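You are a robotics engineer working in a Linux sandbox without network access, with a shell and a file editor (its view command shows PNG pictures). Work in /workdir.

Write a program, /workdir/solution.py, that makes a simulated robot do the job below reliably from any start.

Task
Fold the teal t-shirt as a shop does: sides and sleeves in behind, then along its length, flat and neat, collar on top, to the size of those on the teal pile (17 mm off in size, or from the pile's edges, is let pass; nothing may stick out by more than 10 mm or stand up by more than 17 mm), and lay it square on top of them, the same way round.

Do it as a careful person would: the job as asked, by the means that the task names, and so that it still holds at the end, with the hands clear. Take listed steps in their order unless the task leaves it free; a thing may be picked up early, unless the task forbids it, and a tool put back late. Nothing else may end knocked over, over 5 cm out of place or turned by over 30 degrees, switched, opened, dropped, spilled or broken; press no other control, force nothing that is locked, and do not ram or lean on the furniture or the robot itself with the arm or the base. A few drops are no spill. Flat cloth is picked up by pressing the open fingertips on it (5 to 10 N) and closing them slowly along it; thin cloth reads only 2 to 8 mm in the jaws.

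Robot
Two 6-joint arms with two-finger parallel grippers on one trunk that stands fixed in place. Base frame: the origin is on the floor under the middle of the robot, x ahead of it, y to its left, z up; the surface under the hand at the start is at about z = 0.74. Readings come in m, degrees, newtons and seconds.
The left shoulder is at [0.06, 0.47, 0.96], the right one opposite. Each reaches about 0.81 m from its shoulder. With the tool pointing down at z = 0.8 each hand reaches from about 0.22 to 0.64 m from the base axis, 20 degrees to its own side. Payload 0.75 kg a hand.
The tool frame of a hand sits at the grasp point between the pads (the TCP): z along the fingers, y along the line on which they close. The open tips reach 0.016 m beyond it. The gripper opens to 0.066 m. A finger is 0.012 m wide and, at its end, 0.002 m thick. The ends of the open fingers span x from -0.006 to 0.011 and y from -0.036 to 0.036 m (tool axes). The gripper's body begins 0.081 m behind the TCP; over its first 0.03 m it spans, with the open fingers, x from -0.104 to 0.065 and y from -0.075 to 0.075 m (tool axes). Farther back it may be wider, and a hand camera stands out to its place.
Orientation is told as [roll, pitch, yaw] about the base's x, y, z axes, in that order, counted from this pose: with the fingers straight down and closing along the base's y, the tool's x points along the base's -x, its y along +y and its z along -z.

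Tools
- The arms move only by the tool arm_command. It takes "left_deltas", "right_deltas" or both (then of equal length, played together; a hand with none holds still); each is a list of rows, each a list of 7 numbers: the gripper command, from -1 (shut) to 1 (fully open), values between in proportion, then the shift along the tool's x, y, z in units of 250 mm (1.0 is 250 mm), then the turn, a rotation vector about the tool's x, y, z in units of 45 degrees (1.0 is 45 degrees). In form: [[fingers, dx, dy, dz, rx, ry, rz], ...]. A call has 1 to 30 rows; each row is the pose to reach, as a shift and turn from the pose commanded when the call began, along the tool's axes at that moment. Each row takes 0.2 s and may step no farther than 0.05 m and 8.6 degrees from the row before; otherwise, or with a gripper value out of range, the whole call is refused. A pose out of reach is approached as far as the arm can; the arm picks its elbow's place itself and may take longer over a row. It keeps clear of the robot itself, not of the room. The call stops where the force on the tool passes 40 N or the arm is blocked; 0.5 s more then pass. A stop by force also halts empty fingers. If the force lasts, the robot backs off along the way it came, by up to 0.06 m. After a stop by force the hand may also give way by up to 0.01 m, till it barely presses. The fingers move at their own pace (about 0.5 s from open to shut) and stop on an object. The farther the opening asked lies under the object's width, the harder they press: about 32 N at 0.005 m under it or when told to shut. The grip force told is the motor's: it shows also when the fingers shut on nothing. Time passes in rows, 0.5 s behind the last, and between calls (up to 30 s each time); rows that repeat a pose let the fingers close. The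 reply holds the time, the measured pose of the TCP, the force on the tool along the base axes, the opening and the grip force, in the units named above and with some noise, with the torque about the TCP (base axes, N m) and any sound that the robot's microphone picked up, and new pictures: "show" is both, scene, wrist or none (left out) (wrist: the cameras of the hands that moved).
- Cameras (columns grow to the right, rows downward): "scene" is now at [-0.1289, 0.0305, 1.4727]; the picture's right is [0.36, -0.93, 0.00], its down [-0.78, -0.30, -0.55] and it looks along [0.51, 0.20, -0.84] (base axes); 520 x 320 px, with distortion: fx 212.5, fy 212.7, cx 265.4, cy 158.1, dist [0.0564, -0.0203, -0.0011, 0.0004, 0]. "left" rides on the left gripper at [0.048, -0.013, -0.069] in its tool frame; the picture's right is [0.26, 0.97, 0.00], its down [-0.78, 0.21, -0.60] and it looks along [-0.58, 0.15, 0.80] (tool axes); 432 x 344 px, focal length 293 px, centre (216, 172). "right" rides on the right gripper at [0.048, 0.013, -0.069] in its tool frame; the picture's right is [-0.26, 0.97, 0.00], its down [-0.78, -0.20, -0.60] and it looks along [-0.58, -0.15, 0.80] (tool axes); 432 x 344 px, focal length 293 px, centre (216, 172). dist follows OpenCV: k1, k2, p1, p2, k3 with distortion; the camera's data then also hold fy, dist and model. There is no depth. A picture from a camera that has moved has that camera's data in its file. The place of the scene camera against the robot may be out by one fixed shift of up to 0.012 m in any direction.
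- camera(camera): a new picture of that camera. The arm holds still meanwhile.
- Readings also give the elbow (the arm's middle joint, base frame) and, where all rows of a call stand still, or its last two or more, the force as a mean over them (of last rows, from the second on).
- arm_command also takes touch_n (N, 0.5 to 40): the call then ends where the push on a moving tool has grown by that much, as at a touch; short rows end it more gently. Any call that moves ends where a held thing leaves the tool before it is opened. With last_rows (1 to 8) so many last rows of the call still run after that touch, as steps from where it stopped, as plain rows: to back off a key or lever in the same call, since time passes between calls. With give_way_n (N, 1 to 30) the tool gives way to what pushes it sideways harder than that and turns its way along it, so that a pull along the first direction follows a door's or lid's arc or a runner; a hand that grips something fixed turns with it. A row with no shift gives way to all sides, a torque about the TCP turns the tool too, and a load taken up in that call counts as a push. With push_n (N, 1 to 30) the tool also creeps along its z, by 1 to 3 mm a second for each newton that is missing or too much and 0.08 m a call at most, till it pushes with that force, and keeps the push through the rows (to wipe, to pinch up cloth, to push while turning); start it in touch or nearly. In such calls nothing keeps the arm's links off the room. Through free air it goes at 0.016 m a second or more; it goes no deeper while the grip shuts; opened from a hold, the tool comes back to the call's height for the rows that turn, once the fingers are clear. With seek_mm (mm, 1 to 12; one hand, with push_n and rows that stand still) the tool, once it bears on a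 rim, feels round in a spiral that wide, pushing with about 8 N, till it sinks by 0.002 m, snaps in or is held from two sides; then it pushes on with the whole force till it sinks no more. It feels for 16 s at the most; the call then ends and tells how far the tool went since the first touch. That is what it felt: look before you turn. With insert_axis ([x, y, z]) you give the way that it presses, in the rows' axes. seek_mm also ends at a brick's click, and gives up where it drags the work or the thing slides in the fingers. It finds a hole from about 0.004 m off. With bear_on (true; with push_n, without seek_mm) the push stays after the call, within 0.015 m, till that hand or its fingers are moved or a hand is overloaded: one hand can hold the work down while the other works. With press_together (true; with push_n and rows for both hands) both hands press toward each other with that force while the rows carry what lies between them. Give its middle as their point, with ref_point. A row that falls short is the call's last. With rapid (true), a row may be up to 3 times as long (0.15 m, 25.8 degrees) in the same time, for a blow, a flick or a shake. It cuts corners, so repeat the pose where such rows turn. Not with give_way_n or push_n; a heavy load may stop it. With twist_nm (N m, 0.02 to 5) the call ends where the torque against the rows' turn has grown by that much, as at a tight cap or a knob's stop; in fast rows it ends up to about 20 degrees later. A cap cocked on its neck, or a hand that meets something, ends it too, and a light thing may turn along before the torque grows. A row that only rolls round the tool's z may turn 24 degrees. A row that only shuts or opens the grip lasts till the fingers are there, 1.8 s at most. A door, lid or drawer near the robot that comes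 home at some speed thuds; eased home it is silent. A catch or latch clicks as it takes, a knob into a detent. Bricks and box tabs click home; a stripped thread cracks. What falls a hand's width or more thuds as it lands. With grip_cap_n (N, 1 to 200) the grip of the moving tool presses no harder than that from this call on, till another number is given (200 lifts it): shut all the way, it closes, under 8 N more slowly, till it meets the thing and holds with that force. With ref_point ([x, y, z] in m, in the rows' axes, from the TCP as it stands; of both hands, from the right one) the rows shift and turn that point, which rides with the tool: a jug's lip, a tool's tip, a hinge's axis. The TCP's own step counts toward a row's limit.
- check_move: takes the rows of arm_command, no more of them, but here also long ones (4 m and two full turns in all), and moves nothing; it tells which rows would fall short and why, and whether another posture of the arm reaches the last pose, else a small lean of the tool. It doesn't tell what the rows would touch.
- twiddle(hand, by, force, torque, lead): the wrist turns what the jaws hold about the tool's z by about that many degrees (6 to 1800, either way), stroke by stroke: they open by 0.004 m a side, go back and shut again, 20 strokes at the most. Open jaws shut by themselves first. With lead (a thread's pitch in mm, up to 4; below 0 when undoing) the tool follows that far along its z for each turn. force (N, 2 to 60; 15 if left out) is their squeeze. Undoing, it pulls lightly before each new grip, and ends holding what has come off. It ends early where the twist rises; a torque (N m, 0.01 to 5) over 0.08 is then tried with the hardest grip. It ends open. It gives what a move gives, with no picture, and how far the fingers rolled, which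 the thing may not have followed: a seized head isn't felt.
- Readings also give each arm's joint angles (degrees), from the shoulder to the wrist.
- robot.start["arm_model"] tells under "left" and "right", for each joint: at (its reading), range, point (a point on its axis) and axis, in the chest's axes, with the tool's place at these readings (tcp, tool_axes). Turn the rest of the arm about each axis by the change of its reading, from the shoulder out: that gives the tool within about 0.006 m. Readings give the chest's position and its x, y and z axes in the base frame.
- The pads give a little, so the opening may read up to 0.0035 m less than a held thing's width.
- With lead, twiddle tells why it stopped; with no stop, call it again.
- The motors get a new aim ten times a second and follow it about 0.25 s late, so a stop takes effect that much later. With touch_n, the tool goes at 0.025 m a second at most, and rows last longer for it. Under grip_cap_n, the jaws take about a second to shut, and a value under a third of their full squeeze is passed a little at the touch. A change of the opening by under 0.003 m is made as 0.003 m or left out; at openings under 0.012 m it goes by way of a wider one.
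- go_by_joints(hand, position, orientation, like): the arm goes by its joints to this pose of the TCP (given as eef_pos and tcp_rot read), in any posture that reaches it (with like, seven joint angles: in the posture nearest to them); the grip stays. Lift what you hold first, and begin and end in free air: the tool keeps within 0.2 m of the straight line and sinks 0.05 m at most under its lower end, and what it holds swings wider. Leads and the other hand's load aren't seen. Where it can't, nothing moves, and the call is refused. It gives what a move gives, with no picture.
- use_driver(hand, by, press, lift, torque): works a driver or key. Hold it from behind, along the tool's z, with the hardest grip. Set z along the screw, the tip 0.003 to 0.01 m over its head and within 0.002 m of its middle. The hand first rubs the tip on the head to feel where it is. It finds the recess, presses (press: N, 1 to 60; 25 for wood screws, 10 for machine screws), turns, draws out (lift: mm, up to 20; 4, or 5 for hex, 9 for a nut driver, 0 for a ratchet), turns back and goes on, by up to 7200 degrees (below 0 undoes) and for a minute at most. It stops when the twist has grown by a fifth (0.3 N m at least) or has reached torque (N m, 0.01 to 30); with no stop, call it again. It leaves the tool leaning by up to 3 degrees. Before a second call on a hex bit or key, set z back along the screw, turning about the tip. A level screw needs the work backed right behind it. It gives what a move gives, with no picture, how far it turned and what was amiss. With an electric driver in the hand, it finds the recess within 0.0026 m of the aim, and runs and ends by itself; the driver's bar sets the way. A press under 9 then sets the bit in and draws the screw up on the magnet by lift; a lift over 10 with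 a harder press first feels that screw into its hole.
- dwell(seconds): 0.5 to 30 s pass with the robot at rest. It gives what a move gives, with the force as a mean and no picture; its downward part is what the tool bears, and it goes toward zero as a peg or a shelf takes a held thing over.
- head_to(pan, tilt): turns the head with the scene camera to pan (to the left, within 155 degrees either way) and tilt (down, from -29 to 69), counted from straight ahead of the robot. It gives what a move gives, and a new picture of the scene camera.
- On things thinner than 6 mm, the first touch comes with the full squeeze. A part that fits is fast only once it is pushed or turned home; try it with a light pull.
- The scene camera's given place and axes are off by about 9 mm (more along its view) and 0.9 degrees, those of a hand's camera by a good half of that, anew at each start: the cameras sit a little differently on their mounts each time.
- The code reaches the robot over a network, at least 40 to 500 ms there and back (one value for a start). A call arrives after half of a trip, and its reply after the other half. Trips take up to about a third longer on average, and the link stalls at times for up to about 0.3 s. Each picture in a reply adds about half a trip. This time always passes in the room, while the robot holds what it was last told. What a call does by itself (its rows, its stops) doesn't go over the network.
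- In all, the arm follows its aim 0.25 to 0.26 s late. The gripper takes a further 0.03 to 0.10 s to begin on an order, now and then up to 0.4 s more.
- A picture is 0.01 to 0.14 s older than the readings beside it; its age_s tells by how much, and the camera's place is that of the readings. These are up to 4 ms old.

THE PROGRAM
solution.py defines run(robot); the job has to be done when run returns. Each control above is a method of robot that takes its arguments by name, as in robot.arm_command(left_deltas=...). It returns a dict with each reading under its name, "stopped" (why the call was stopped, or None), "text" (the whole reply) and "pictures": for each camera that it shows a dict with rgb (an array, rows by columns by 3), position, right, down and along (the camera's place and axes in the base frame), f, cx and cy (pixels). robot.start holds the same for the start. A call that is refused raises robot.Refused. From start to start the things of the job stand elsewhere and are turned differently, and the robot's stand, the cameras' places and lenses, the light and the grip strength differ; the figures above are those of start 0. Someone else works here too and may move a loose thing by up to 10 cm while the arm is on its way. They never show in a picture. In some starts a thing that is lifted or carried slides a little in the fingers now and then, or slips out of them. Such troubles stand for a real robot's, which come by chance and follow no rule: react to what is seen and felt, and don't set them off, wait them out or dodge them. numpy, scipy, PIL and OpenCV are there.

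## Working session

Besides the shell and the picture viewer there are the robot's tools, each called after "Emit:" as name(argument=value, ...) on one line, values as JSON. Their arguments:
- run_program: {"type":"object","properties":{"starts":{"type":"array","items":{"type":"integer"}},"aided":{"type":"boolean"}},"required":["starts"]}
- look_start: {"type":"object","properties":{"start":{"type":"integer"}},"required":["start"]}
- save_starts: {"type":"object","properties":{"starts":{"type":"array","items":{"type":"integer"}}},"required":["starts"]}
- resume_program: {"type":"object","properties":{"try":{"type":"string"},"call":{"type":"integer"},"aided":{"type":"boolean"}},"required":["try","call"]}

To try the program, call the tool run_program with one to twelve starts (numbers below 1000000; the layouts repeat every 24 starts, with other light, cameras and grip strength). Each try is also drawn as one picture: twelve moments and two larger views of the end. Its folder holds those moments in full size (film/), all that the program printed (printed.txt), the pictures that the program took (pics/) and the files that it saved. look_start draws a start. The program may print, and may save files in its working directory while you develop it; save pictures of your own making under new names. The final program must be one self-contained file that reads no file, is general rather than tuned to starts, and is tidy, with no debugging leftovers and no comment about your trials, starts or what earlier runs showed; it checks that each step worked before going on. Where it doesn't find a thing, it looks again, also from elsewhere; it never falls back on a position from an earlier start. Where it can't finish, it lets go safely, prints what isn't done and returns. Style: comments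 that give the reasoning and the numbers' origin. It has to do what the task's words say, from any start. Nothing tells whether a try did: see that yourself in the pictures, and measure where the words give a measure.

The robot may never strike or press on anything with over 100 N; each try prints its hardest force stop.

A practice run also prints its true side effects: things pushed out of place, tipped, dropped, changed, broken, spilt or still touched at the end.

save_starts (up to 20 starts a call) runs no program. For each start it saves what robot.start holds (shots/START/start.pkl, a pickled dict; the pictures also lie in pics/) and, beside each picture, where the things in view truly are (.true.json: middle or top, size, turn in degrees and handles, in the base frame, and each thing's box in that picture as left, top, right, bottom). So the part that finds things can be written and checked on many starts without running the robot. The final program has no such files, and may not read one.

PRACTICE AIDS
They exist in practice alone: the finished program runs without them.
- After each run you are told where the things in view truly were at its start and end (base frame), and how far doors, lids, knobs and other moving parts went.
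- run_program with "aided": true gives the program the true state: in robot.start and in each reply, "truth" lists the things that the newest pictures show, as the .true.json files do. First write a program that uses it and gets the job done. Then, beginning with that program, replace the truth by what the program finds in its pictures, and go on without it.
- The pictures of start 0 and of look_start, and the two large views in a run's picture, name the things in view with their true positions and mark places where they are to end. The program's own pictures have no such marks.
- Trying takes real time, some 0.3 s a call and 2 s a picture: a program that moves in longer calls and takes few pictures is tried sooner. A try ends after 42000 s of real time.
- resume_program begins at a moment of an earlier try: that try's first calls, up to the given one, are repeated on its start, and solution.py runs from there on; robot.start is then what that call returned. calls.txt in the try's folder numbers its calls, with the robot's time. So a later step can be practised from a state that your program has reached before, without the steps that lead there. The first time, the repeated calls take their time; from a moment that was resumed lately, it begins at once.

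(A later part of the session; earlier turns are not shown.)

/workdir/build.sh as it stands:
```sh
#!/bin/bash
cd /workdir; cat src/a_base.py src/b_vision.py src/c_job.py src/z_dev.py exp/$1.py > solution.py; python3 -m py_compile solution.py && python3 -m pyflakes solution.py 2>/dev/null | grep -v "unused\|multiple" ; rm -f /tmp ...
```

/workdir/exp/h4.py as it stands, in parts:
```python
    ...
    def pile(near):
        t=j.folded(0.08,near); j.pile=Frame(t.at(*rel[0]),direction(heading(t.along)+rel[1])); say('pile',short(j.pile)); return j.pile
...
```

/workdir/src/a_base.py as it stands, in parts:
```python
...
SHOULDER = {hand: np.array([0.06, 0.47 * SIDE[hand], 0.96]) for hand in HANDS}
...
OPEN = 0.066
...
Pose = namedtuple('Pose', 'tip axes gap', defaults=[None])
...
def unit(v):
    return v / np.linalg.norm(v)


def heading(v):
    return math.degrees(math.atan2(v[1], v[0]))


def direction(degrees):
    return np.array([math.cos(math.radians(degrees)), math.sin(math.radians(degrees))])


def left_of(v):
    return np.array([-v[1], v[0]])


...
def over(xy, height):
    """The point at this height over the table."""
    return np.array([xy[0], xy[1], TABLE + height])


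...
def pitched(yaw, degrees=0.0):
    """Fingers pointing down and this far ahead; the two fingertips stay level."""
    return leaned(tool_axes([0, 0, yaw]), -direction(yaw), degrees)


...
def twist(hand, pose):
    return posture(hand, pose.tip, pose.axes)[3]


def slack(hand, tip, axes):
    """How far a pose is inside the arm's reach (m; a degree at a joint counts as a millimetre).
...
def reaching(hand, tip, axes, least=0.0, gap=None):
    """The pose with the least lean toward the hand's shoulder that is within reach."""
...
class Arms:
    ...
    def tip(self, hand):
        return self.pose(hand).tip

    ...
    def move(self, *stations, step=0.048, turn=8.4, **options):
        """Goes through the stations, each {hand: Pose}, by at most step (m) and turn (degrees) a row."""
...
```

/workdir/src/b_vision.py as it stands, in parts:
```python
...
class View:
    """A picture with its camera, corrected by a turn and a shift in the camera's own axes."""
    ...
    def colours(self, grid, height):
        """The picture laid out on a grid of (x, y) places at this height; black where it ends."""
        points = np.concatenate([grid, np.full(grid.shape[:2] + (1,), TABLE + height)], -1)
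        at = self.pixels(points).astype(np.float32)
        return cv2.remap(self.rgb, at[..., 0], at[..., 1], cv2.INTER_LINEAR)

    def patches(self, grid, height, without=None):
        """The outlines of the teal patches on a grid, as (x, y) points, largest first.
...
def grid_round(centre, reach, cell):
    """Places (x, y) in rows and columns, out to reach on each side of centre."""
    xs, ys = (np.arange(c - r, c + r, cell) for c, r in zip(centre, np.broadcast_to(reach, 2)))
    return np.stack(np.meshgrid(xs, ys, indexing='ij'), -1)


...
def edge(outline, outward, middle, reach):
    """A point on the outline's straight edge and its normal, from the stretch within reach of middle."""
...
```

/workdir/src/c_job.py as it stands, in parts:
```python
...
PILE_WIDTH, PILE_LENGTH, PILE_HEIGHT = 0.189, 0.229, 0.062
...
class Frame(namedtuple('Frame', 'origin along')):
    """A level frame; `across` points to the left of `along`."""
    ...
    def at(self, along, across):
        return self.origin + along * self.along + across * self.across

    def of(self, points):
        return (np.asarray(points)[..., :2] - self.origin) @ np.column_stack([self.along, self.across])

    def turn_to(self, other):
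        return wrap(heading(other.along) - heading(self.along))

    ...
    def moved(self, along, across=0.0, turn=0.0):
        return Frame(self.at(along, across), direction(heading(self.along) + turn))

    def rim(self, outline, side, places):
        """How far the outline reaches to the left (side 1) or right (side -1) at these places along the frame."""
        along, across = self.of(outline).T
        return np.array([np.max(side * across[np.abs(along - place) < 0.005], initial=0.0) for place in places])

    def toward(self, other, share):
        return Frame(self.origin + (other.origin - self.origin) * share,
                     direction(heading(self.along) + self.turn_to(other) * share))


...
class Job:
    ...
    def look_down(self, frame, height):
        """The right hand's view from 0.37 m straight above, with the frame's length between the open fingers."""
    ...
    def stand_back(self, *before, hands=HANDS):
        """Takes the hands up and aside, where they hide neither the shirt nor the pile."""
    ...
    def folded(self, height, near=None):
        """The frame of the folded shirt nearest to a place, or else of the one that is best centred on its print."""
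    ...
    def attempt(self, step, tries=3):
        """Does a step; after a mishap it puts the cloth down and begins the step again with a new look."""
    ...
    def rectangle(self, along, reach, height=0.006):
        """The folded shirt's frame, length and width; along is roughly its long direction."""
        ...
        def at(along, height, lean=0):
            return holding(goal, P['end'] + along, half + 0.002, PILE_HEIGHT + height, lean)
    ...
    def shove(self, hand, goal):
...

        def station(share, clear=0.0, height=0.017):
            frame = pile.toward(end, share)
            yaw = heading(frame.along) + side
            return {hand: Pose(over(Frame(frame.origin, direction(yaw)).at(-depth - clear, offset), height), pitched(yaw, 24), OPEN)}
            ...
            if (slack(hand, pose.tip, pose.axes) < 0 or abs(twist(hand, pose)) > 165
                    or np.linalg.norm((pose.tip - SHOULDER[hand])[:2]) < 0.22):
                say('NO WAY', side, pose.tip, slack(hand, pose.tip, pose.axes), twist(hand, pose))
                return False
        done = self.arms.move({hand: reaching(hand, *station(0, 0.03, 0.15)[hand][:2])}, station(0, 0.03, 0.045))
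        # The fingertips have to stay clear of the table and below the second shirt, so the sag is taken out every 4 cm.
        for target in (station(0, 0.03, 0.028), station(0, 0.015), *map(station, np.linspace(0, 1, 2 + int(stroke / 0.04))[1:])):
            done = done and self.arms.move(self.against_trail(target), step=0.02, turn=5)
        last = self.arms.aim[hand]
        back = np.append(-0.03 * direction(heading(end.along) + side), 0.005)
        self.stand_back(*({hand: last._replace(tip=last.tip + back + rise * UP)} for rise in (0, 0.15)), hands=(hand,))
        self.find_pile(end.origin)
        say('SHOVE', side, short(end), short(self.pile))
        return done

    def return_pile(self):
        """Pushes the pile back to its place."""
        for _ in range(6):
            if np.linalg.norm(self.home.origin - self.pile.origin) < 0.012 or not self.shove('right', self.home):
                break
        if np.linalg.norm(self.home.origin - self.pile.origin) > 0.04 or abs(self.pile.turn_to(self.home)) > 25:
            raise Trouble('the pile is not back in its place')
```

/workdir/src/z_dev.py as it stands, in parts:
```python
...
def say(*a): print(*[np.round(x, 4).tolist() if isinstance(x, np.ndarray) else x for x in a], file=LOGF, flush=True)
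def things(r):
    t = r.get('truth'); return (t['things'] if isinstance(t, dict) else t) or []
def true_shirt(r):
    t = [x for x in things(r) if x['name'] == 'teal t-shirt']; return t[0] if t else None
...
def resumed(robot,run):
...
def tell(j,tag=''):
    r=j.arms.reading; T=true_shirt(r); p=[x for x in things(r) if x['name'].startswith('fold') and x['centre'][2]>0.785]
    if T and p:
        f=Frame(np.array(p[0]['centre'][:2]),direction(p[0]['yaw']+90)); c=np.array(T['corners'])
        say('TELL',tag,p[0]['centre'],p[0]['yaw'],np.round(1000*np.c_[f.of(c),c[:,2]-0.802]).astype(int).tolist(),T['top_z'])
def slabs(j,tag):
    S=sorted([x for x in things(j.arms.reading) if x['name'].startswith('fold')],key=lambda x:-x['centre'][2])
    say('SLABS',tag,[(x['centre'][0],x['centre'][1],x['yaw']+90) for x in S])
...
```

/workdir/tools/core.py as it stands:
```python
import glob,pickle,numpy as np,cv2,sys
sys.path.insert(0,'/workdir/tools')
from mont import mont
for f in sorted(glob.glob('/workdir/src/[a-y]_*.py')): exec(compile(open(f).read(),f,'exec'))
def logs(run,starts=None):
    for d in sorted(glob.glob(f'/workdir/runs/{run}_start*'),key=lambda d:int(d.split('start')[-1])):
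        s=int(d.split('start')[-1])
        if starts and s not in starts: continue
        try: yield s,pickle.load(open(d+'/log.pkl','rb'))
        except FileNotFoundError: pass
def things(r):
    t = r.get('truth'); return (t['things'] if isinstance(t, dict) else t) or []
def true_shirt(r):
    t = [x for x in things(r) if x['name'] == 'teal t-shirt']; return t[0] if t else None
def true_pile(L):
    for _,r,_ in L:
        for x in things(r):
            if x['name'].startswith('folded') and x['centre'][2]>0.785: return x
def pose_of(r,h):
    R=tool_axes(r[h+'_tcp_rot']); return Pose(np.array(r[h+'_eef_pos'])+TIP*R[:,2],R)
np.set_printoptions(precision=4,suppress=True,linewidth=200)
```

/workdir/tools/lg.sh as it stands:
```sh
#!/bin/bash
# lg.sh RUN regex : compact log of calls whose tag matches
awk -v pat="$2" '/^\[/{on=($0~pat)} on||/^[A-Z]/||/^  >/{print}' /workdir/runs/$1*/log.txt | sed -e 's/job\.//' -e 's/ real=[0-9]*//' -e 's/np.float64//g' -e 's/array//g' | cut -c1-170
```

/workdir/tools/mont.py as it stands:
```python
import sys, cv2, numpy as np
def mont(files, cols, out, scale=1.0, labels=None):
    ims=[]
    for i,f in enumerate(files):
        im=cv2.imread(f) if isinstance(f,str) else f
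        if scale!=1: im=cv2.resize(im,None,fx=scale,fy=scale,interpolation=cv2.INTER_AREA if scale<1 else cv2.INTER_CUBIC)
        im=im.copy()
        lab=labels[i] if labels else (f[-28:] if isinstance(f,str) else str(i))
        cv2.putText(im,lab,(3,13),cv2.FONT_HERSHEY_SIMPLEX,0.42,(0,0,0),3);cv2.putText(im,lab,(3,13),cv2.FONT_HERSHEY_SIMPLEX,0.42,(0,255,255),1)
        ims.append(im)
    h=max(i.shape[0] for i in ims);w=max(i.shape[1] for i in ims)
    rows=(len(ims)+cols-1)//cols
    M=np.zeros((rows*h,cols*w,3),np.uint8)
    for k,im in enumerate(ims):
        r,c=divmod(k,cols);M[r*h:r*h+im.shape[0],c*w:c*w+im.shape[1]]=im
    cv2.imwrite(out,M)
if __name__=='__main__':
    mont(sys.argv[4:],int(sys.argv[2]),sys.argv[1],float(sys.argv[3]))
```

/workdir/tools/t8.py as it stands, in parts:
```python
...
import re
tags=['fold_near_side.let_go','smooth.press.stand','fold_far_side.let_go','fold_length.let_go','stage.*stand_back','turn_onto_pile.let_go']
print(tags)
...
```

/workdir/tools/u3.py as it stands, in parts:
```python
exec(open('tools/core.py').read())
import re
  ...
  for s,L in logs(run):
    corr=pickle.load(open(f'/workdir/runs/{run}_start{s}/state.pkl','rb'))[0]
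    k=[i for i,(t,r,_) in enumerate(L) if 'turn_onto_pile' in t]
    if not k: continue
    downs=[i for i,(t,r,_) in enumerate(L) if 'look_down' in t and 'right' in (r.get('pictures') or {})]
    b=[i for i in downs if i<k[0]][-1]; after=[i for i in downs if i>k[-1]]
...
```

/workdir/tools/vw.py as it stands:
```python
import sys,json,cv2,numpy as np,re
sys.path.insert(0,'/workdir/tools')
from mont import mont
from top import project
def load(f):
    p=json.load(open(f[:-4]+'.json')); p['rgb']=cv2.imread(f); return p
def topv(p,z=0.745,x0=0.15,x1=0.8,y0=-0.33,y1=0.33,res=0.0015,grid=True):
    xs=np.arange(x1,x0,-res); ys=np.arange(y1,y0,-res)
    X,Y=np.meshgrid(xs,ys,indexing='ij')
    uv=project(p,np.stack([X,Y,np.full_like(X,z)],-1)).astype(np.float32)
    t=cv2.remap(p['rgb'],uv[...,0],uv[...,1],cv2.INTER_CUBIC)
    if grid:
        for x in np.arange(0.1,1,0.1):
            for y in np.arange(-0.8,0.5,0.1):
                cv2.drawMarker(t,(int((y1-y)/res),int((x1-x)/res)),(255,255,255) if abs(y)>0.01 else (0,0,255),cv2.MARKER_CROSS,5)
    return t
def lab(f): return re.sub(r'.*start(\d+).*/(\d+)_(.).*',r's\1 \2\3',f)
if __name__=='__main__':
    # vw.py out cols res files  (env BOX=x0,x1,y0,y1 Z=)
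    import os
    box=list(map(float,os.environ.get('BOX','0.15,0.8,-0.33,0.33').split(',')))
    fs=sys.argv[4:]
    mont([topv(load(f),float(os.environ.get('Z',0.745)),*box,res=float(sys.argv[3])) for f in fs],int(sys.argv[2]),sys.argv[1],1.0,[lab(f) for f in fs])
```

View /tmp/a.png

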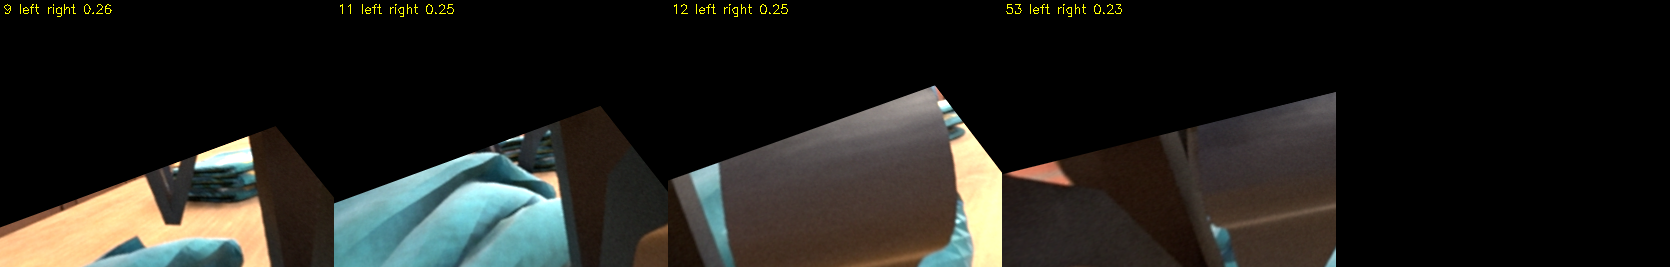

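```bash
cd /workdir && cp -r src src_old64 && sed -n 95,101p runs/064_start134/calls.txt | cut -c1-150; grep -E "^\[(9[5-9]|100)\]" runs/064_start134/log.txt; python3 - <<'E'
import re
p='/workdir/src/c_job.py'; s=open(p).read()
a=s.index("        def station(share, clear=0.0, height=0.017):"); b=s.index("        last = self.arms.aim[hand]")
s=s[:a]+'''        def station(share, clear=0.0, height=P['shoveh']):
            frame = pile.toward(end, share)
            yaw = heading(frame.along) + side
            return {hand: Pose(over(Frame(frame.origin, direction(yaw)).at(-depth - clear, offset), height), pitched(yaw, 24), OPEN)}
        for pose in (station(0, 0.04)[hand], station(1)[hand]):
            if (slack(hand, pose.tip, pose.axes) < 0 or abs(twist(hand, pose)) > 165
                    or np.linalg.norm((pose.tip - SHOULDER[hand])[:2]) < 0.235):
                say('NO WAY', side, pose.tip, slack(hand, pose.tip, pose.axes), twist(hand, pose))
                return False
        done = self.arms.move({hand: reaching(hand, *station(0, 0.04, 0.15)[hand][:2])}, station(0, 0.04, 0.04), station(0, 0.02, 0.04))
        # The fingertips have to stay between the table and the lowest shirt's top, so the sag is taken out every 3 cm.
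        # Friction holds a sinking arm up only until it moves on, so the allowance for sag shrinks slowly.
        sag = 0.0
        for target in (station(0, 0.012), *map(station, np.linspace(0, 1, 2 + int(stroke / 0.03)))):
            trail = self.arms.aim[hand].tip - self.arms.tip(hand)
            sag = max(trail[2], sag - 0.003)
            done = done and self.arms.move({hand: reaching(hand, target[hand].tip + np.append(0.9 * trail[:2], sag), target[hand].axes)},
                                           step=0.02, turn=5)
'''+s[b:]
open(p,'w').write(s)
E
cat > exp/q1.py <<'E'
P=dict(shoveh=0.011)
def true_frame(j):
    p=[x for x in things(j.arms.reading) if x['name'].startswith('fold') and x['centre'][2]>0.785][0]
    return Frame(np.array(p['centre'][:2]),direction(p['yaw']+90))
def job(robot):
    j,s,t=resumed(robot,'064'); say('variant',0,s,t)
    j.home=j.pile; j.pile=true_frame(j); f=j.pile
    top=j.folded(PILE_HEIGHT+0.018,f.origin); j.laid=Frame(top.of(f.origin),direction(top.turn_to(f)))
    tell(j,'before')
    def st(a,c,h): return {'right':reaching('right',over(f.at(a,c),PILE_HEIGHT+h),pitched(heading(f.along)),0,OPEN)}
    j.arms.move(st(0.05,0.045,0.1))
    for a in (0.05,0.01,-0.04,-0.095):
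        for c in (0.045,-0.045):
            j.arms.move(st(a,c,0.06),st(a,c,0.003),st(a,c,0.003),step=0.03); z=j.arms.tip('right')[2]-0.802; F=j.arms.reading['right_contact_force']
            j.arms.move(st(a,c,0.07),st(a,c,0.07),step=0.04)
            say('PAT',a,c,round(1000*z),F,round(1000*(true_shirt(j.arms.reading)['top_z']-0.802)))
    j.stand_back(); tell(j,'patted'); j.look_down(j.pile,0.06); j.stand_back()
    j.return_pile(); slabs(j,'home'); tell(j,'end')
E
./build.sh q1
```

```text
95 275.1 s arm_command
96 276.9 s arm_command
97 282.6 s arm_command
98 286.4 s arm_command
99 287.3 s arm_command
100 290.9 s arm_command
101 295.2 s arm_command
[95] job.attempt.turn_onto_pile.carry both t=275.1 real=2839  
[96] job.attempt.turn_onto_pile.carry both t=276.9 real=2896  
[97] job.attempt.turn_onto_pile.let_go.stand_back both t=282.6 real=2967  
[98] job.look_down right t=286.4 real=2970  
[99] job.look_down right t=287.3 real=2971  
[100] job.stand_back both t=290.9 real=2974  
```

```bash
cd /workdir && nproc; for d in runs/04[3-9]* runs/05* runs/06[0-3]*; do echo "$d $(grep -E '^\[' $d/log.txt | sed -n '1p;$p' | grep -oE 't=[0-9.]+ real=[0-9]+' | tr '\n' ' ') $(stat -c %y $d/log.txt | cut -c9-16)"; done; for d in runs/064*; do echo "$d $(grep -E '^\[' $d/log.txt | sed -n '$p' | grep -oE 't=[0-9.]+ real=[0-9]+' | tr '\n' ' ') $(stat -c %y $d/log.txt | cut -c9-16)"; done
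```

```text
2
runs/043_start0 t=2.3 real=2 t=133.6 real=1402  01 19:46
runs/043_start1 t=2.4 real=2 t=131.8 real=1507  01 19:48
runs/043_start10 t=2.4 real=2 t=118.9 real=1307  01 19:44
runs/043_start11 t=2.4 real=2 t=131.9 real=1562  01 19:49
runs/043_start12 t=2.3 real=2 t=127.8 real=1374  01 19:46
runs/043_start13 t=2.7 real=2 t=150.5 real=1659  01 19:50
runs/043_start2 t=2.4 real=2 t=109.5 real=1372  01 19:46
runs/043_start4 t=2.4 real=2 t=109.0 real=1375  01 19:46
runs/043_start6 t=2.5 real=2 t=135.5 real=1484  01 19:47
runs/043_start7 t=2.5 real=2 t=100.5 real=1212  01 19:43
runs/043_start8 t=2.0 real=2 t=108.4 real=1338  01 19:45
runs/043_start9 t=2.3 real=2 t=99.5 real=1189  01 19:42
runs/044_start0 t=2.4 real=2 t=172.0 real=1360  01 20:31
runs/044_start1 t=2.4 real=2 t=216.3 real=1573  01 20:34
runs/044_start10 t=2.3 real=2 t=153.7 real=1267  01 20:29
runs/044_start11 t=2.4 real=2 t=113.7 real=870  01 20:23
runs/044_start12 t=2.3 real=2 t=160.3 real=1225  01 20:29
runs/044_start13 t=2.7 real=3 t=159.0 real=1159  01 20:27
runs/044_start2 t=2.4 real=2 t=255.8 real=1830  01 20:39
runs/044_start4 t=2.4 real=2 t=133.5 real=1128  01 20:27
runs/044_start6 t=2.5 real=2 t=164.5 real=1267  01 20:30
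runs/044_start7 t=2.5 real=2 t=131.0 real=1108  01 20:27
runs/044_start8 t=2.0 real=2 t=47.0 real=391  01 20:15
runs/044_start9 t=2.2 real=2 t=136.3 real=1168  01 20:28
runs/045_start4 t=104.1 real=1 t=145.4 real=204  01 21:00
runs/046_start7 t=102.8 real=1 t=134.8 real=103  01 21:11
runs/047_start4 t=104.1 real=1 t=145.4 real=299  01 21:17
runs/048_start7 t=102.8 real=1 t=142.3 real=280  01 21:23
runs/049_start4 t=104.1 real=1 t=104.1 real=1  01 21:28
runs/050_start4 t=104.1 real=1 t=106.7 real=3  01 21:29
runs/051_start4 t=104.1 real=1 t=152.7 real=313  01 21:35
runs/052_start7 t=102.8 real=1 t=150.8 real=296  01 21:41
runs/053_start7 t=102.8 real=1 t=139.1 real=117  01 21:58
runs/054_start7 t=102.8 real=1 t=202.0 real=519  01 22:09
runs/055_start7 t=102.8 real=1 t=158.9 real=367  01 22:18
runs/056_start4 t=104.1 real=1 t=146.5 real=177  01 22:21
runs/057_start7 t=75.2 real=1 t=207.2 real=719  01 22:49
runs/058_start7 t=75.1 real=1 t=197.2 real=629  01 23:04
runs/059_start7 t=168.3 real=1 t=195.2 real=120  01 23:17
runs/060_start7 t=172.1 real=3 t=183.3 real=116  01 23:31
runs/061_start7 t=168.3 real=1 t=194.1 real=149  01 23:35
runs/062_start7 t=170.9 real=3 t=215.3 real=284  01 23:47
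runs/063_start7 t=75.1 real=1 t=230.3 real=873  02 00:24
runs/064_start120 t=250.0 real=3103  02 01:34
runs/064_start121 t=280.2 real=3154  02 01:34
runs/064_start123 t=238.6 real=2390  02 01:22
runs/064_start125 t=218.7 real=2157  02 01:18
runs/064_start128 t=492.9 real=4624  02 02:00
runs/064_start131 t=256.4 real=2730  02 01:28
runs/064_start134 t=322.2 real=3217  02 01:35
runs/064_start135 t=284.1 real=3137  02 01:35
runs/064_start136 t=304.8 real=3134  02 01:35
runs/064_start137 t=407.6 real=4051  02 01:49
runs/064_start138 t=279.1 real=3000  02 01:32
runs/064_start139 t=231.1 real=2221  02 01:19
```

```bash
cd /workdir && cat > tools/u4.py <<'E'
exec(open('tools/core.py').read())
import re
ims=[];labs=[]
for run in sys.argv[1].split(','):
  for s,L in logs(run,list(map(int,sys.argv[2].split(','))) if len(sys.argv)>2 else None):
    corr=pickle.load(open(f'/workdir/runs/{run}_start{s}/state.pkl','rb'))[0]
    downs=[i for i,(t,r,_) in enumerate(L) if 'look_down' in t and 'right' in (r.get('pictures') or {})]
    def last(p): 
        k=[i for i,(t,r,_) in enumerate(L) if re.search(p,t)]; k=[i for i in downs if k and i>k[-1]]; return k[0] if k else None
    for name,i,h,sg in (('strip',last('fold_far_side'),0.01,-1),('stage',last(r'job\.stage'),0.015,1),('laid',last('turn_onto_pile'),0.075,1)):
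        if i is None: continue
        V=View(L[i][1]['pictures']['right'],corr['right']); T=true_shirt(L[i][1]); c=np.array(T['corners'])[:,:2]; m=c.mean(0)
        up=unit(np.array(T['neck'][:2])-m); g=Frame(m,up)
        o=np.concatenate([o for o in V.patches(grid_round(m,0.27,0.001),h) if (np.abs(g.of(o.mean(0)))<(0.12,0.09)).all()])
        if name=='strip': g=g.moved(0.1)
        (l,ln),(r_,rn)=(edge(o,k*g.across,g.origin,0.08) for k in (1,-1)); g=Frame((l+r_)/2,-left_of(unit(ln-rn)))
        g=g.moved(g.of(o)[:,0].max()); pl=-np.arange(0.04,0.39 if name=='strip' else 0.23,0.03)
        a,b=g.rim(o,1,pl),g.rim(o,-1,pl)
        if name!='laid': a,b=b,a
        print(s,name,'len',round(1000*np.ptp(g.of(o)[:,0])),'W',np.round(1000*(a+b)).astype(int),'near',np.round(1000*b).astype(int))
        u,v=np.meshgrid(np.arange(0.02,-0.27,-0.001),np.arange(0.125,-0.125,-0.001)*(1 if name=='laid' else -1),indexing='ij'); G=g.origin+u[...,None]*g.along+v[...,None]*g.across
        im=np.ascontiguousarray(np.clip(V.colours(G,h)*1.3,0,255).astype(np.uint8)[...,::-1]); cv2.rectangle(im,(30,20),(219,249),(0,255,255),1); ims.append(im); labs.append(f'{s} {name} {round(1000*(T["top_z"]-(0.802 if name=="laid" else 0.74)))}')
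mont(ims,min(6,len(ims)),'/tmp/a.png',1.0,labs)
E
python3 tools/u4.py 064 120,121,131,134,135,136,138; grep -h -m2 "stretched" runs/064_start137/log.txt runs/064_start128/log.txt | cut -c1-420
```

```text
120 strip len 407 W [176 187 182 173 168 166 166 168 170 172 174 174] near [ 79  92  90  85  82  82  85  89  93  97 101 103]
120 stage len 230 W [175 186 184 187 190 188 176] near [87 97 94 93 94 93 85]
120 laid len 240 W [205 221 217 199 186 181 175] near [ 97 112 110  98  92  92  86]
121 strip len 419 W [164 170 172 170 164 169 168 166 162 159 160 159] near [85 86 85 84 81 86 86 86 86 84 84 83]
121 stage len 220 W [168 170 176 178 178 178 147] near [85 85 88 89 89 87 83]
121 laid len 245 W [183 190 191 185 177 171 172] near [97 97 95 91 87 85 85]
131 strip len 403 W [178 181 182 179 175 170 172 176 179 178 176 174] near [85 90 92 91 89 84 87 92 95 96 95 95]
131 stage len 226 W [187 186 188 193 192 188 181] near [94 93 94 96 96 95 93]
131 laid len 238 W [191 201 201 190 185 182 185] near [ 91 100 102  95  93  91  95]
134 strip len 402 W [173 176 179 178 173 176 175 175 173 173 169 165] near [90 89 90 88 85 88 90 91 92 95 96 96]
134 stage len 217 W [177 183 183 191 194 194  81] near [91 92 91 95 97 98 81]
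134 laid len 236 W [187 191 191 187 182 175 178] near [96 97 95 92 90 87 89]
135 strip len 398 W [163 168 168 168 166 165 168 170 171 172 172 171] near [82 84 85 84 83 81 84 86 87 89 90 91]
135 stage len 219 W [174 176 178 180 182 182  88] near [88 88 89 90 90 90 83]
135 laid len 224 W [190 202 192 181  89 174 171] near [ 95 104  96  90  89  85  84]
136 strip len 397 W [169 178 180 175 173 173 176 175 173 171 167 163] near [79 89 90 88 86 87 90 90 91 90 89 89]
136 stage len 221 W [172 180 180 181 183 183 175] near [81 90 90 91 92 91 87]
136 laid len 239 W [182 196 198 190 184 184 183] near [ 93 100 100  95  92  93  94]
138 strip len 408 W [186 187 183 179 173 179 178 177 176 174 173 170] near [91 93 92 90 84 91 91 91 91 91 91 91]
138 stage len 227 W [196 196 194 189 192 191 189] near [98 99 97 94 96 96 94]
138 laid len 243 W [206 212 210 203 193 188 188] near [102 107 105 101  95  94  96]
[39] job.fold_first_side.lay_crosswise.carry both t=107.0 real=1710  ['left hand out of reach, approached as far as the arm can: row 5 (row 5: the arm is stretched; short by 0.008 m and 1.0 degrees)']
[43] job.fold_first_side.lay_crosswise.carry both t=127.0 real=1805  ['left hand out of reach, approached as far as the arm can: row 5 (row 5: the arm is stretched; short by 0.004 m and 1.0 degrees)']
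```

View /tmp/a.png

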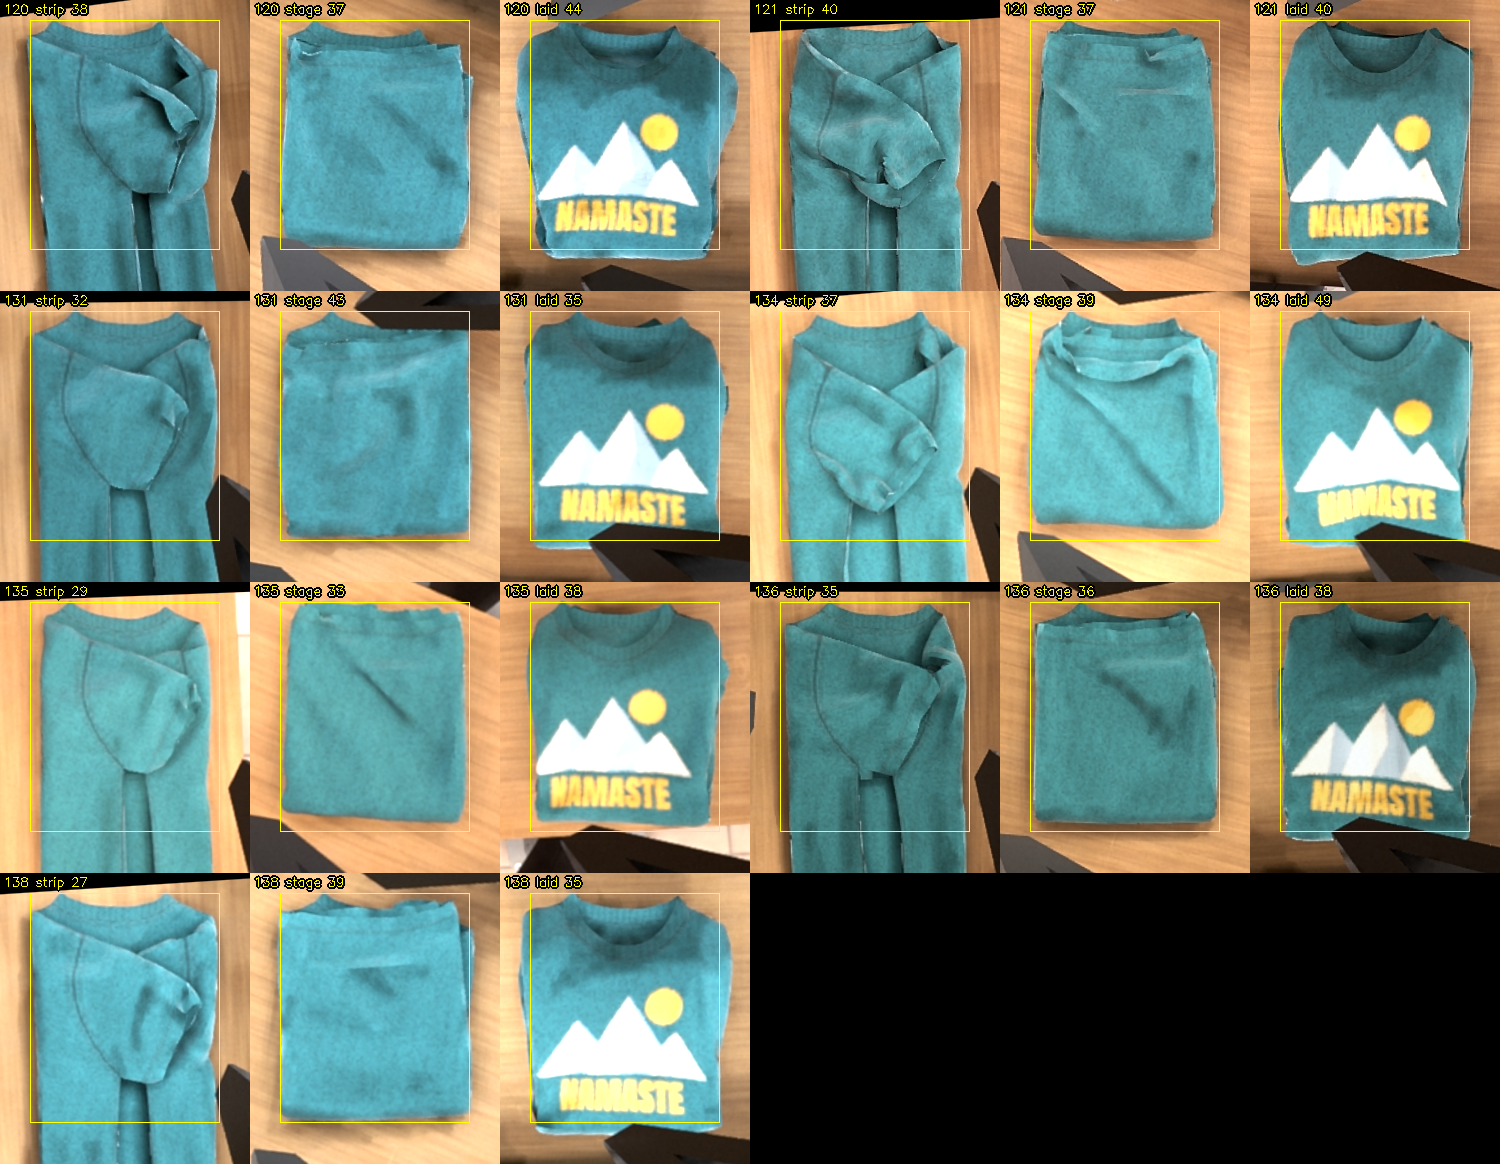

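```bash
cd /workdir && CROP=140,20,380,230 python3 tools/pics.py /tmp/a.png 4 1.9 064 's:turn_onto_pile.pinch!:-1,s:turn_onto_pile.carry:0,s:turn_onto_pile.carry:1,s:turn_onto_pile.carry:2' 135,138,120; tools/lg.sh 064_start135 'turn_onto_pile' | grep -v shirt | tail -42 | cut -c1-150
```

```text
  > rectangle -> F(0.366,0.090,-22.2) 0.2221 0.1778
[70] attempt.turn_onto_pile both t=224.5  
     left tip [0.2804, -0.0971, 0.8542] [1.2, 11.8, 84.6] err [-7, 4, -11] F [-2.0, 4.6, -0.1] gap 0.066  
     right tip [0.2826, -0.2572, 0.8652] [0.7, 13.9, -95.8] err [9, -7, 0] F [1.4, -0.4, 0.5] gap 0.066  
  > corner_close_up left [0.2746, -0.0848] -> [ 0.2847 -0.0973]
  > corner_close_up right [0.258, -0.264] -> [ 0.2649 -0.271 ]
GOAL F(0.275,-0.184,-5.3) F(0.266,-0.174,-5.3)
[71] attempt.turn_onto_pile.pinch both t=227.7  
     left tip [0.4741, 0.1206, 0.8202] [5.0, 13.1, 69.0] err [-7, 2, -2] F [1.5, 1.0, 1.4] gap 0.066  
     right tip [0.4375, -0.0134, 0.82] [-3.5, 13.7, -113.7] err [10, -3, -2] F [0.8, 0.7, 1.3] gap 0.066  
  > corner_close_up left [0.4957, 0.1346] -> [0.5016 0.1325]
  > corner_close_up right [0.4276, -0.0321] -> [ 0.4377 -0.0389]
[72] attempt.turn_onto_pile.pinch both t=229.2  
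     left tip [0.4795, 0.1195, 0.7587] [6.2, 13.0, 68.6] err [-14, 2, -7] F [-2.7, 2.4, 0.6] gap 0.0445  
     right tip [0.4367, -0.02, 0.7644] [-3.5, 13.6, -113.7] err [8, -3, -1] F [0.3, 1.0, 0.6] gap 0.0453  
[73] attempt.turn_onto_pile.pinch both t=230.3  
     left tip [0.4856, 0.1179, 0.7508] [6.0, 13.1, 68.6] err [-15, 1, -6] F [-3.5, 2.2, 0.8] gap 0.0445  
     right tip [0.4367, -0.0202, 0.7493] [-3.5, 13.6, -113.7] err [6, -4, -3] F [0.3, 0.0, 1.3] gap 0.0453  
[74] attempt.turn_onto_pile.pinch! both t=238.2  
     left tip [0.4891, 0.1137, 0.7442] [5.4, 13.7, 68.8] err [-11, -2, -13] F [-2.6, 2.1, 6.3] gap 0.0069  
     right tip [0.439, -0.0173, 0.7407] [-3.7, 13.8, -113.8] err [8, -1, -12] F [-2.3, -2.0, 5.9] gap 0.0089  
[75] attempt.turn_onto_pile.carry both t=242.5  
     left tip [0.5107, -0.1384, 1.0368] [-52.0, 45.8, 55.1] err [-7, -4, -20] F [-3.1, 2.8, -2.4] gap 0.0064  
     right tip [0.5046, -0.2769, 1.0375] [-1.2, 13.6, -95.6] err [1, 1, -20] F [3.0, 2.7, 0.7] gap 0.0077  
TELL hang [0.383, -0.19, 0.792] -95.0 [[80, -75, 81], [145, -78, 148], [161, 78, 68], [98, 86, 88]] 1.062
[76] attempt.turn_onto_pile.carry both t=245.4  
     left tip [0.3502, -0.1168, 0.8708] [-14.8, 14.4, 74.8] err [-3, 2, -11] F [-1.7, 3.3, -0.2] gap 0.0064  
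     right tip [0.3398, -0.2619, 0.8735] [11.5, 12.2, -86.8] err [0, 1, -9] F [1.6, 1.8, -0.9] gap 0.0076  
TELL mid [0.383, -0.19, 0.792] -95.0 [[-41, -87, 86], [116, -82, 1], [114, 88, -18], [-40, 93, 56]] 0.893
[77] attempt.turn_onto_pile.carry both t=247.6  
     left tip [0.3016, -0.1126, 0.8217] [-15.3, 10.5, 73.9] err [6, 3, -14] F [2.5, -5.9, 2.4] gap 0.0065  
     right tip [0.2817, -0.2562, 0.8287] [15.0, 12.0, -84.7] err [2, 2, -5] F [1.0, 1.4, 0.8] gap 0.0076  
TELL down [0.383, -0.19, 0.792] -95.0 [[-99, -88, 39], [81, -88, 15], [111, 62, 1], [-87, 94, 6]] 0.846
[78] attempt.turn_onto_pile.let_go.stand_back both t=253.3  
     left tip [0.2992, 0.4504, 1.1068] [-0.3, -24.2, -19.6] err [-1, 0, -13] F [-0.7, 0.2, -0.6] gap 0.0659  
     right tip [0.2959, -0.451, 1.1091] [0.6, -24.2, 19.5] err [-4, -1, -11] F [-1.8, 0.2, -1.9] gap 0.0656  
TELL laid [0.383, -0.19, 0.792] -95.0 [[-111, -82, 25], [81, -87, 11], [89, 88, 1], [-113, 83, 24]] 0.84
  > folded -> F(0.395,-0.178,-7.1)
SLABS laid [(0.383, -0.19, -5.0), (0.386, -0.201, -5.0)]
  > folded -> F(0.388,-0.441,-53.5)
SHOVE -90 F(0.447,-0.453,-17.2) F(0.372,-0.435,-51.7)
TROUBLE the pile is not back in its place
```

View /tmp/a.png

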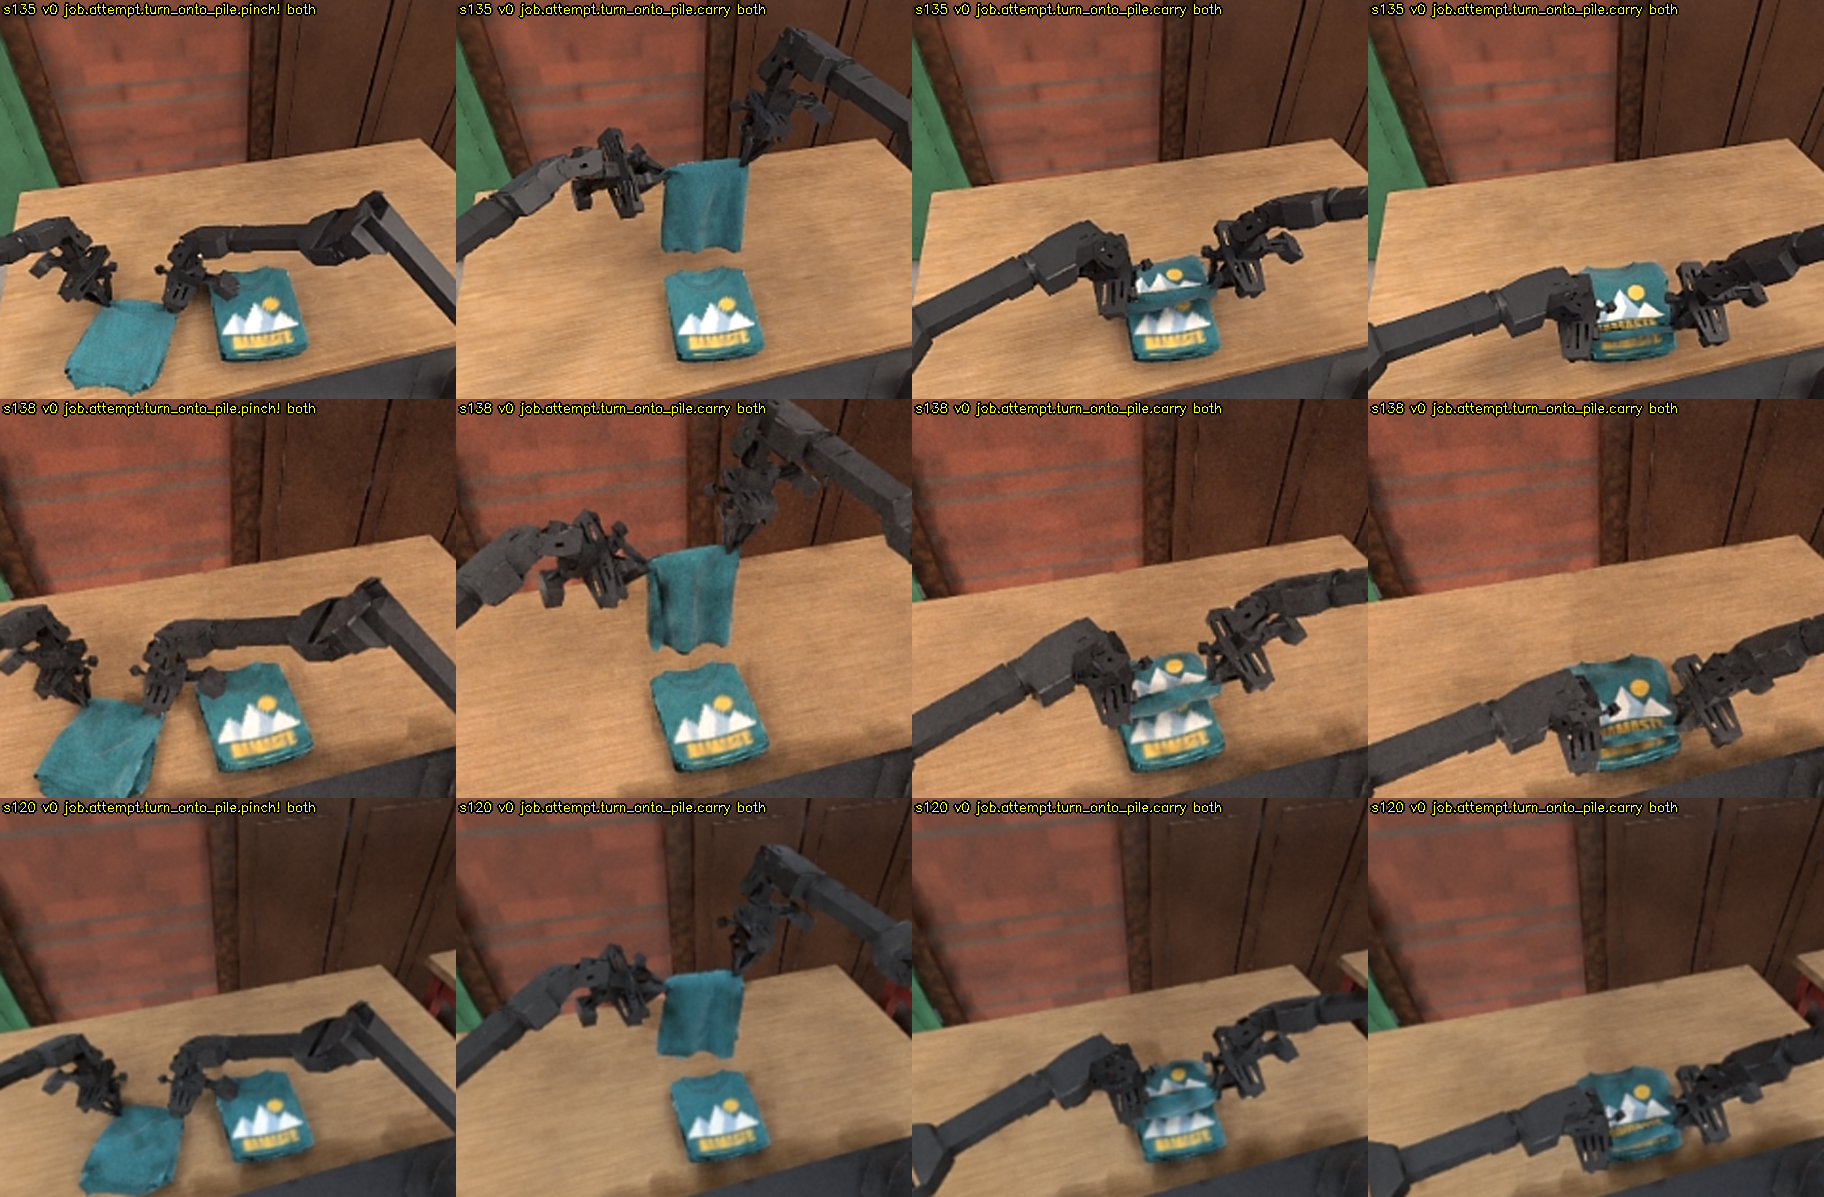

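```bash
cd /workdir && python3 - <<'E'
exec(open('tools/core.py').read())
import re
for s,L in logs('064'):
    out=[]
    for i,(t,r,c) in enumerate(L):
        if 'pinch!' in t:
            nm=re.search('spread|open_side|far_side|length|onto|first_side',t.replace('fold_first_side.attempt.spread','spread').replace('fold_first_side.attempt.pinch_open','open')).group(0)
            out.append(f"{nm[:4]}:"+','.join(f"{h[0]}{r[h+'_finger_gap']*1000:.1f}@{1000*(pose_of(r,h).tip[2]-0.74):.0f}" for h in c))
    print(s,' '.join(out))
E
tools/lg.sh 064_start134 'fold_length' | grep -v shirt | sed -n '/^\[48/,/^\[64/p' | cut -c1-150
```

```text
120 spre:l3.7@2,r4.0@5 open:l1.3@10,r2.2@4 far_:l3.3@3,r6.8@2 leng:l2.2@4,r3.7@3 onto:l8.1@2,r4.6@6
121 spre:l2.6@-2,r3.0@3 open:l0.0@-2,r2.2@7 open:l0.0@2 open:l0.0@5 open:l2.2@-1 far_:l2.2@1,r3.3@2 leng:l2.6@2,r3.3@2 onto:l7.8@7,r5.9@6
123 spre:l3.4@4,r3.8@2 open:l0.4@12,r3.0@3 open:l33.6@13 open:l0.0@4 open:l34.0@16 open:l2.3@5,r2.7@2 far_:l2.5@1,r2.1@0 leng:l3.6@7,r3.6@2
125 spre:l3.5@5,r2.7@4 open:l2.2@7,r2.7@6 far_:l2.7@2,r3.0@4 leng:l5.4@8,r6.7@5
128 spre:l3.6@6,r3.7@2 open:l1.4@7,r2.6@3 firs:l2.4@6,r0.0@-4 firs:r1.9@-4 spre:l4.9@5,r3.7@1 spre:l7.1@6,r3.1@9 spre:l4.1@4,r2.6@0 spre:l5.4@6,r2.9@0 open:l1.5@8,r2.2@-0 spre:l4.4@6,r3.2@1 spre:l3.7@10,r3.7@1
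131 spre:l4.0@7,r2.6@2 open:l2.3@9,r0.0@5 open:r0.0@5 open:r3.0@5 far_:l2.0@3,r2.0@2 leng:l3.0@11,r3.3@2 onto:l7.3@5,r7.6@7
134 spre:l3.6@1,r2.9@3 open:l0.0@20,r3.6@5 open:l0.0@23 open:l1.8@6 far_:l2.2@3,r2.9@3 leng:l0.0@-0,r4.0@4 leng:l2.2@-0 onto:l7.2@14,r6.8@7
135 spre:l4.3@8,r2.4@1 open:l3.1@8,r2.2@4 far_:l2.1@1,r2.1@-3 leng:l3.5@11,r2.9@-1 onto:l6.9@4,r8.9@1
136 spre:l4.2@4,r1.8@3 open:l2.9@5,r2.6@4 far_:l2.1@3,r3.1@3 leng:l3.1@6,r3.6@4 onto:l7.3@9,r7.0@8
137 spre:l3.0@-0,r2.6@1 open:l0.0@-2,r3.3@4 open:l0.0@2 open:l0.0@2 open:l2.2@-2 spre:l4.4@4,r3.0@4 spre:l3.3@2,r3.7@3 spre:l4.1@3,r3.0@2 spre:l3.7@3,r3.3@2 spre:l3.7@3,r3.3@2 spre:l4.1@3,r3.0@1 spre:l4.1@3,r3.0@1
138 spre:l3.2@4,r2.0@3 open:l1.6@8,r3.2@5 far_:l2.4@1,r3.2@3 leng:l3.6@7,r3.6@4 onto:l7.6@2,r8.4@9
139 spre:l3.2@5,r2.0@7 open:l2.0@6,r2.7@7 far_:l2.0@1,r2.2@7 leng:l3.5@10,r3.7@6
```

```bash
cd /workdir && grep -E '^\[' runs/*/log.txt | grep -vE 'real=[0-9]+ +$' | grep -v "out of reach" | sed -E 's/real=[0-9]+//' | cut -c1-200 | tail -40; grep -h MISHAP runs/064*/log.txt | sort | uniq -c; grep -il "slip\|moved by\|someone" runs/*/*.txt | head
```

```text
runs/019_start2/log.txt:[3] up right t=112.1  stop=None []
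runs/019_start2/log.txt:[4] head t=113.6  stop=None []
runs/019_start2/log.txt:[5] hover right t=117.7  stop=None []
runs/019_start2/log.txt:[6] down right t=118.6  stop=None []
runs/019_start2/log.txt:[7] pinch right t=126.1  stop=None []
runs/019_start2/log.txt:[8] climb right t=129.6  stop=None []
runs/019_start2/log.txt:[9] climb right t=130.9  stop=None []
runs/019_start2/log.txt:[10] climb right t=132.9  stop=None []
runs/019_start2/log.txt:[11] off right t=138.0  stop=None []
runs/019_start2/log.txt:[12] v2 right t=140.5  stop=None []
runs/020_start2/log.txt:[2] dn right t=104.9  stop=None []
runs/020_start2/log.txt:[3] press right t=106.7  stop=None []
runs/020_start2/log.txt:[4] up right t=107.9  stop=None []
runs/020_start2/log.txt:[5] dn right t=109.8  stop=None []
runs/020_start2/log.txt:[6] press right t=111.7  stop=None []
runs/020_start2/log.txt:[7] up right t=112.9  stop=None []
runs/020_start2/log.txt:[8] dn right t=114.7  stop=None []
runs/020_start2/log.txt:[9] press right t=116.5  stop=None []
runs/020_start2/log.txt:[10] up right t=117.7  stop=None []
runs/020_start2/log.txt:[11] dn right t=119.3  stop=None []
runs/020_start2/log.txt:[12] press right t=121.2  stop=None []
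runs/020_start2/log.txt:[13] up right t=122.4  stop=None []
runs/020_start2/log.txt:[14] dn right t=124.0  stop=None []
runs/020_start2/log.txt:[15] press right t=125.8  stop=None []
runs/020_start2/log.txt:[16] up right t=127.1  stop=None []
runs/020_start2/log.txt:[17] dn right t=129.3  stop=None []
runs/020_start2/log.txt:[18] press right t=131.2  stop=None []
runs/020_start2/log.txt:[19] up right t=132.4  stop=None []
runs/020_start2/log.txt:[20] side right t=134.6  stop=None []
runs/028_start15/log.txt:[23] job.spread.carry both t=59.8  stopped in row 6 (right hand): the held thing left the tool; the commanded pose is now the measured one 
runs/031_start0/log.txt:[4] job.pinch! right t=167.5  stopped in row 5 (right hand): the held thing left the tool; the commanded pose is now the measured one 
runs/033_start8/log.txt:[13] job.shove right t=22.0  stopped in row 3 (right hand): the force on the tool passed its limit at 53 N (the readings are from after the stop); the commanded pose is now the
runs/044_start2/log.txt:[84] job.return_pile.shove left t=252.2  stopped in row 7 (left hand): the force on the tool passed its limit at 40 N (the readings are from after the stop); the commanded pose
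runs/044_start4/log.txt:[41] job.fold_length.pinch right t=116.1  stopped in row 1 (right hand): the arm was blocked (hand on the robot's body); the commanded pose is now the measured one 
runs/044_start9/log.txt:[40] job.fold_length.pinch! both t=116.1  stopped in row 3 (right hand): the force on the tool passed its limit at 57 N (the readings are from after the stop) (hand on the robo
runs/060_start7/log.txt:[6] job.scoop both t=177.3  stopped in row 2 (left hand): the force on the tool passed its limit at 40 N (the readings are from after the stop); the commanded pose is now the m
runs/063_start7/log.txt:[35] job.turn_onto_pile.pinch both t=181.3  stopped in row 1 (right hand): the force on the tool passed its limit at 50 N (the readings are from after the stop); the commanded 
runs/064_start121/log.txt:[98] job.return_pile.shove right t=275.7  stopped in row 4 (right hand): the force on the tool passed its limit at 43 N (the readings are from after the stop); the commanded 
runs/064_start128/log.txt:[55] job.fold_first_side.attempt.spread.carry both t=170.0  stopped in row 15 (right hand): the held thing left the tool; the commanded pose is now the measured one 
runs/064_start135/log.txt:[91] job.return_pile.shove right t=279.2  stopped in row 3 (right hand): the force on the tool passed its limit at 43 N (the readings are from after the stop); the commanded 
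      3 MISHAP <lambda> a corner is not where it was seen
      1 MISHAP a corner cannot be reached
      1 MISHAP a corner is not where it was seen
      2 MISHAP a move was cut short
      2 MISHAP pinch_open_side a corner cannot be reached
      1 MISHAP pinch_open_side a corner is not where it was seen
      1 MISHAP pinch_open_side the cloth does not come into the fingers
     20 MISHAP pinch_open_side the shirt did not come open
      1 MISHAP spread the cloth slipped out of the fingers
     10 MISHAP the shirt did not come open
runs/023_start0/log.txt
runs/023_start0/printed.txt
runs/028_start15/log.txt
runs/028_start15/printed.txt
runs/064_start128/log.txt
```

```bash
cd /workdir && BOX=0.15,0.8,-0.3,0.4 python3 tools/pics.py /tmp/a.png 6 0.85 064 'top:stand_back' 128,137; ls runs/064_start137 runs/064_start137/film | head -30
```

```text
runs/064_start137:
calls.txt
film
film.png
log.pkl
log.txt
pics
printed.txt
solution.py
state.pkl

runs/064_start137/film:
00_0s.png
01_22s.png
02_64s.png
03_105s.png
04_149s.png
05_199s.png
06_244s.png
07_314s.png
08_326s.png
09_363s.png
10_396s.png
11_408s.png
```

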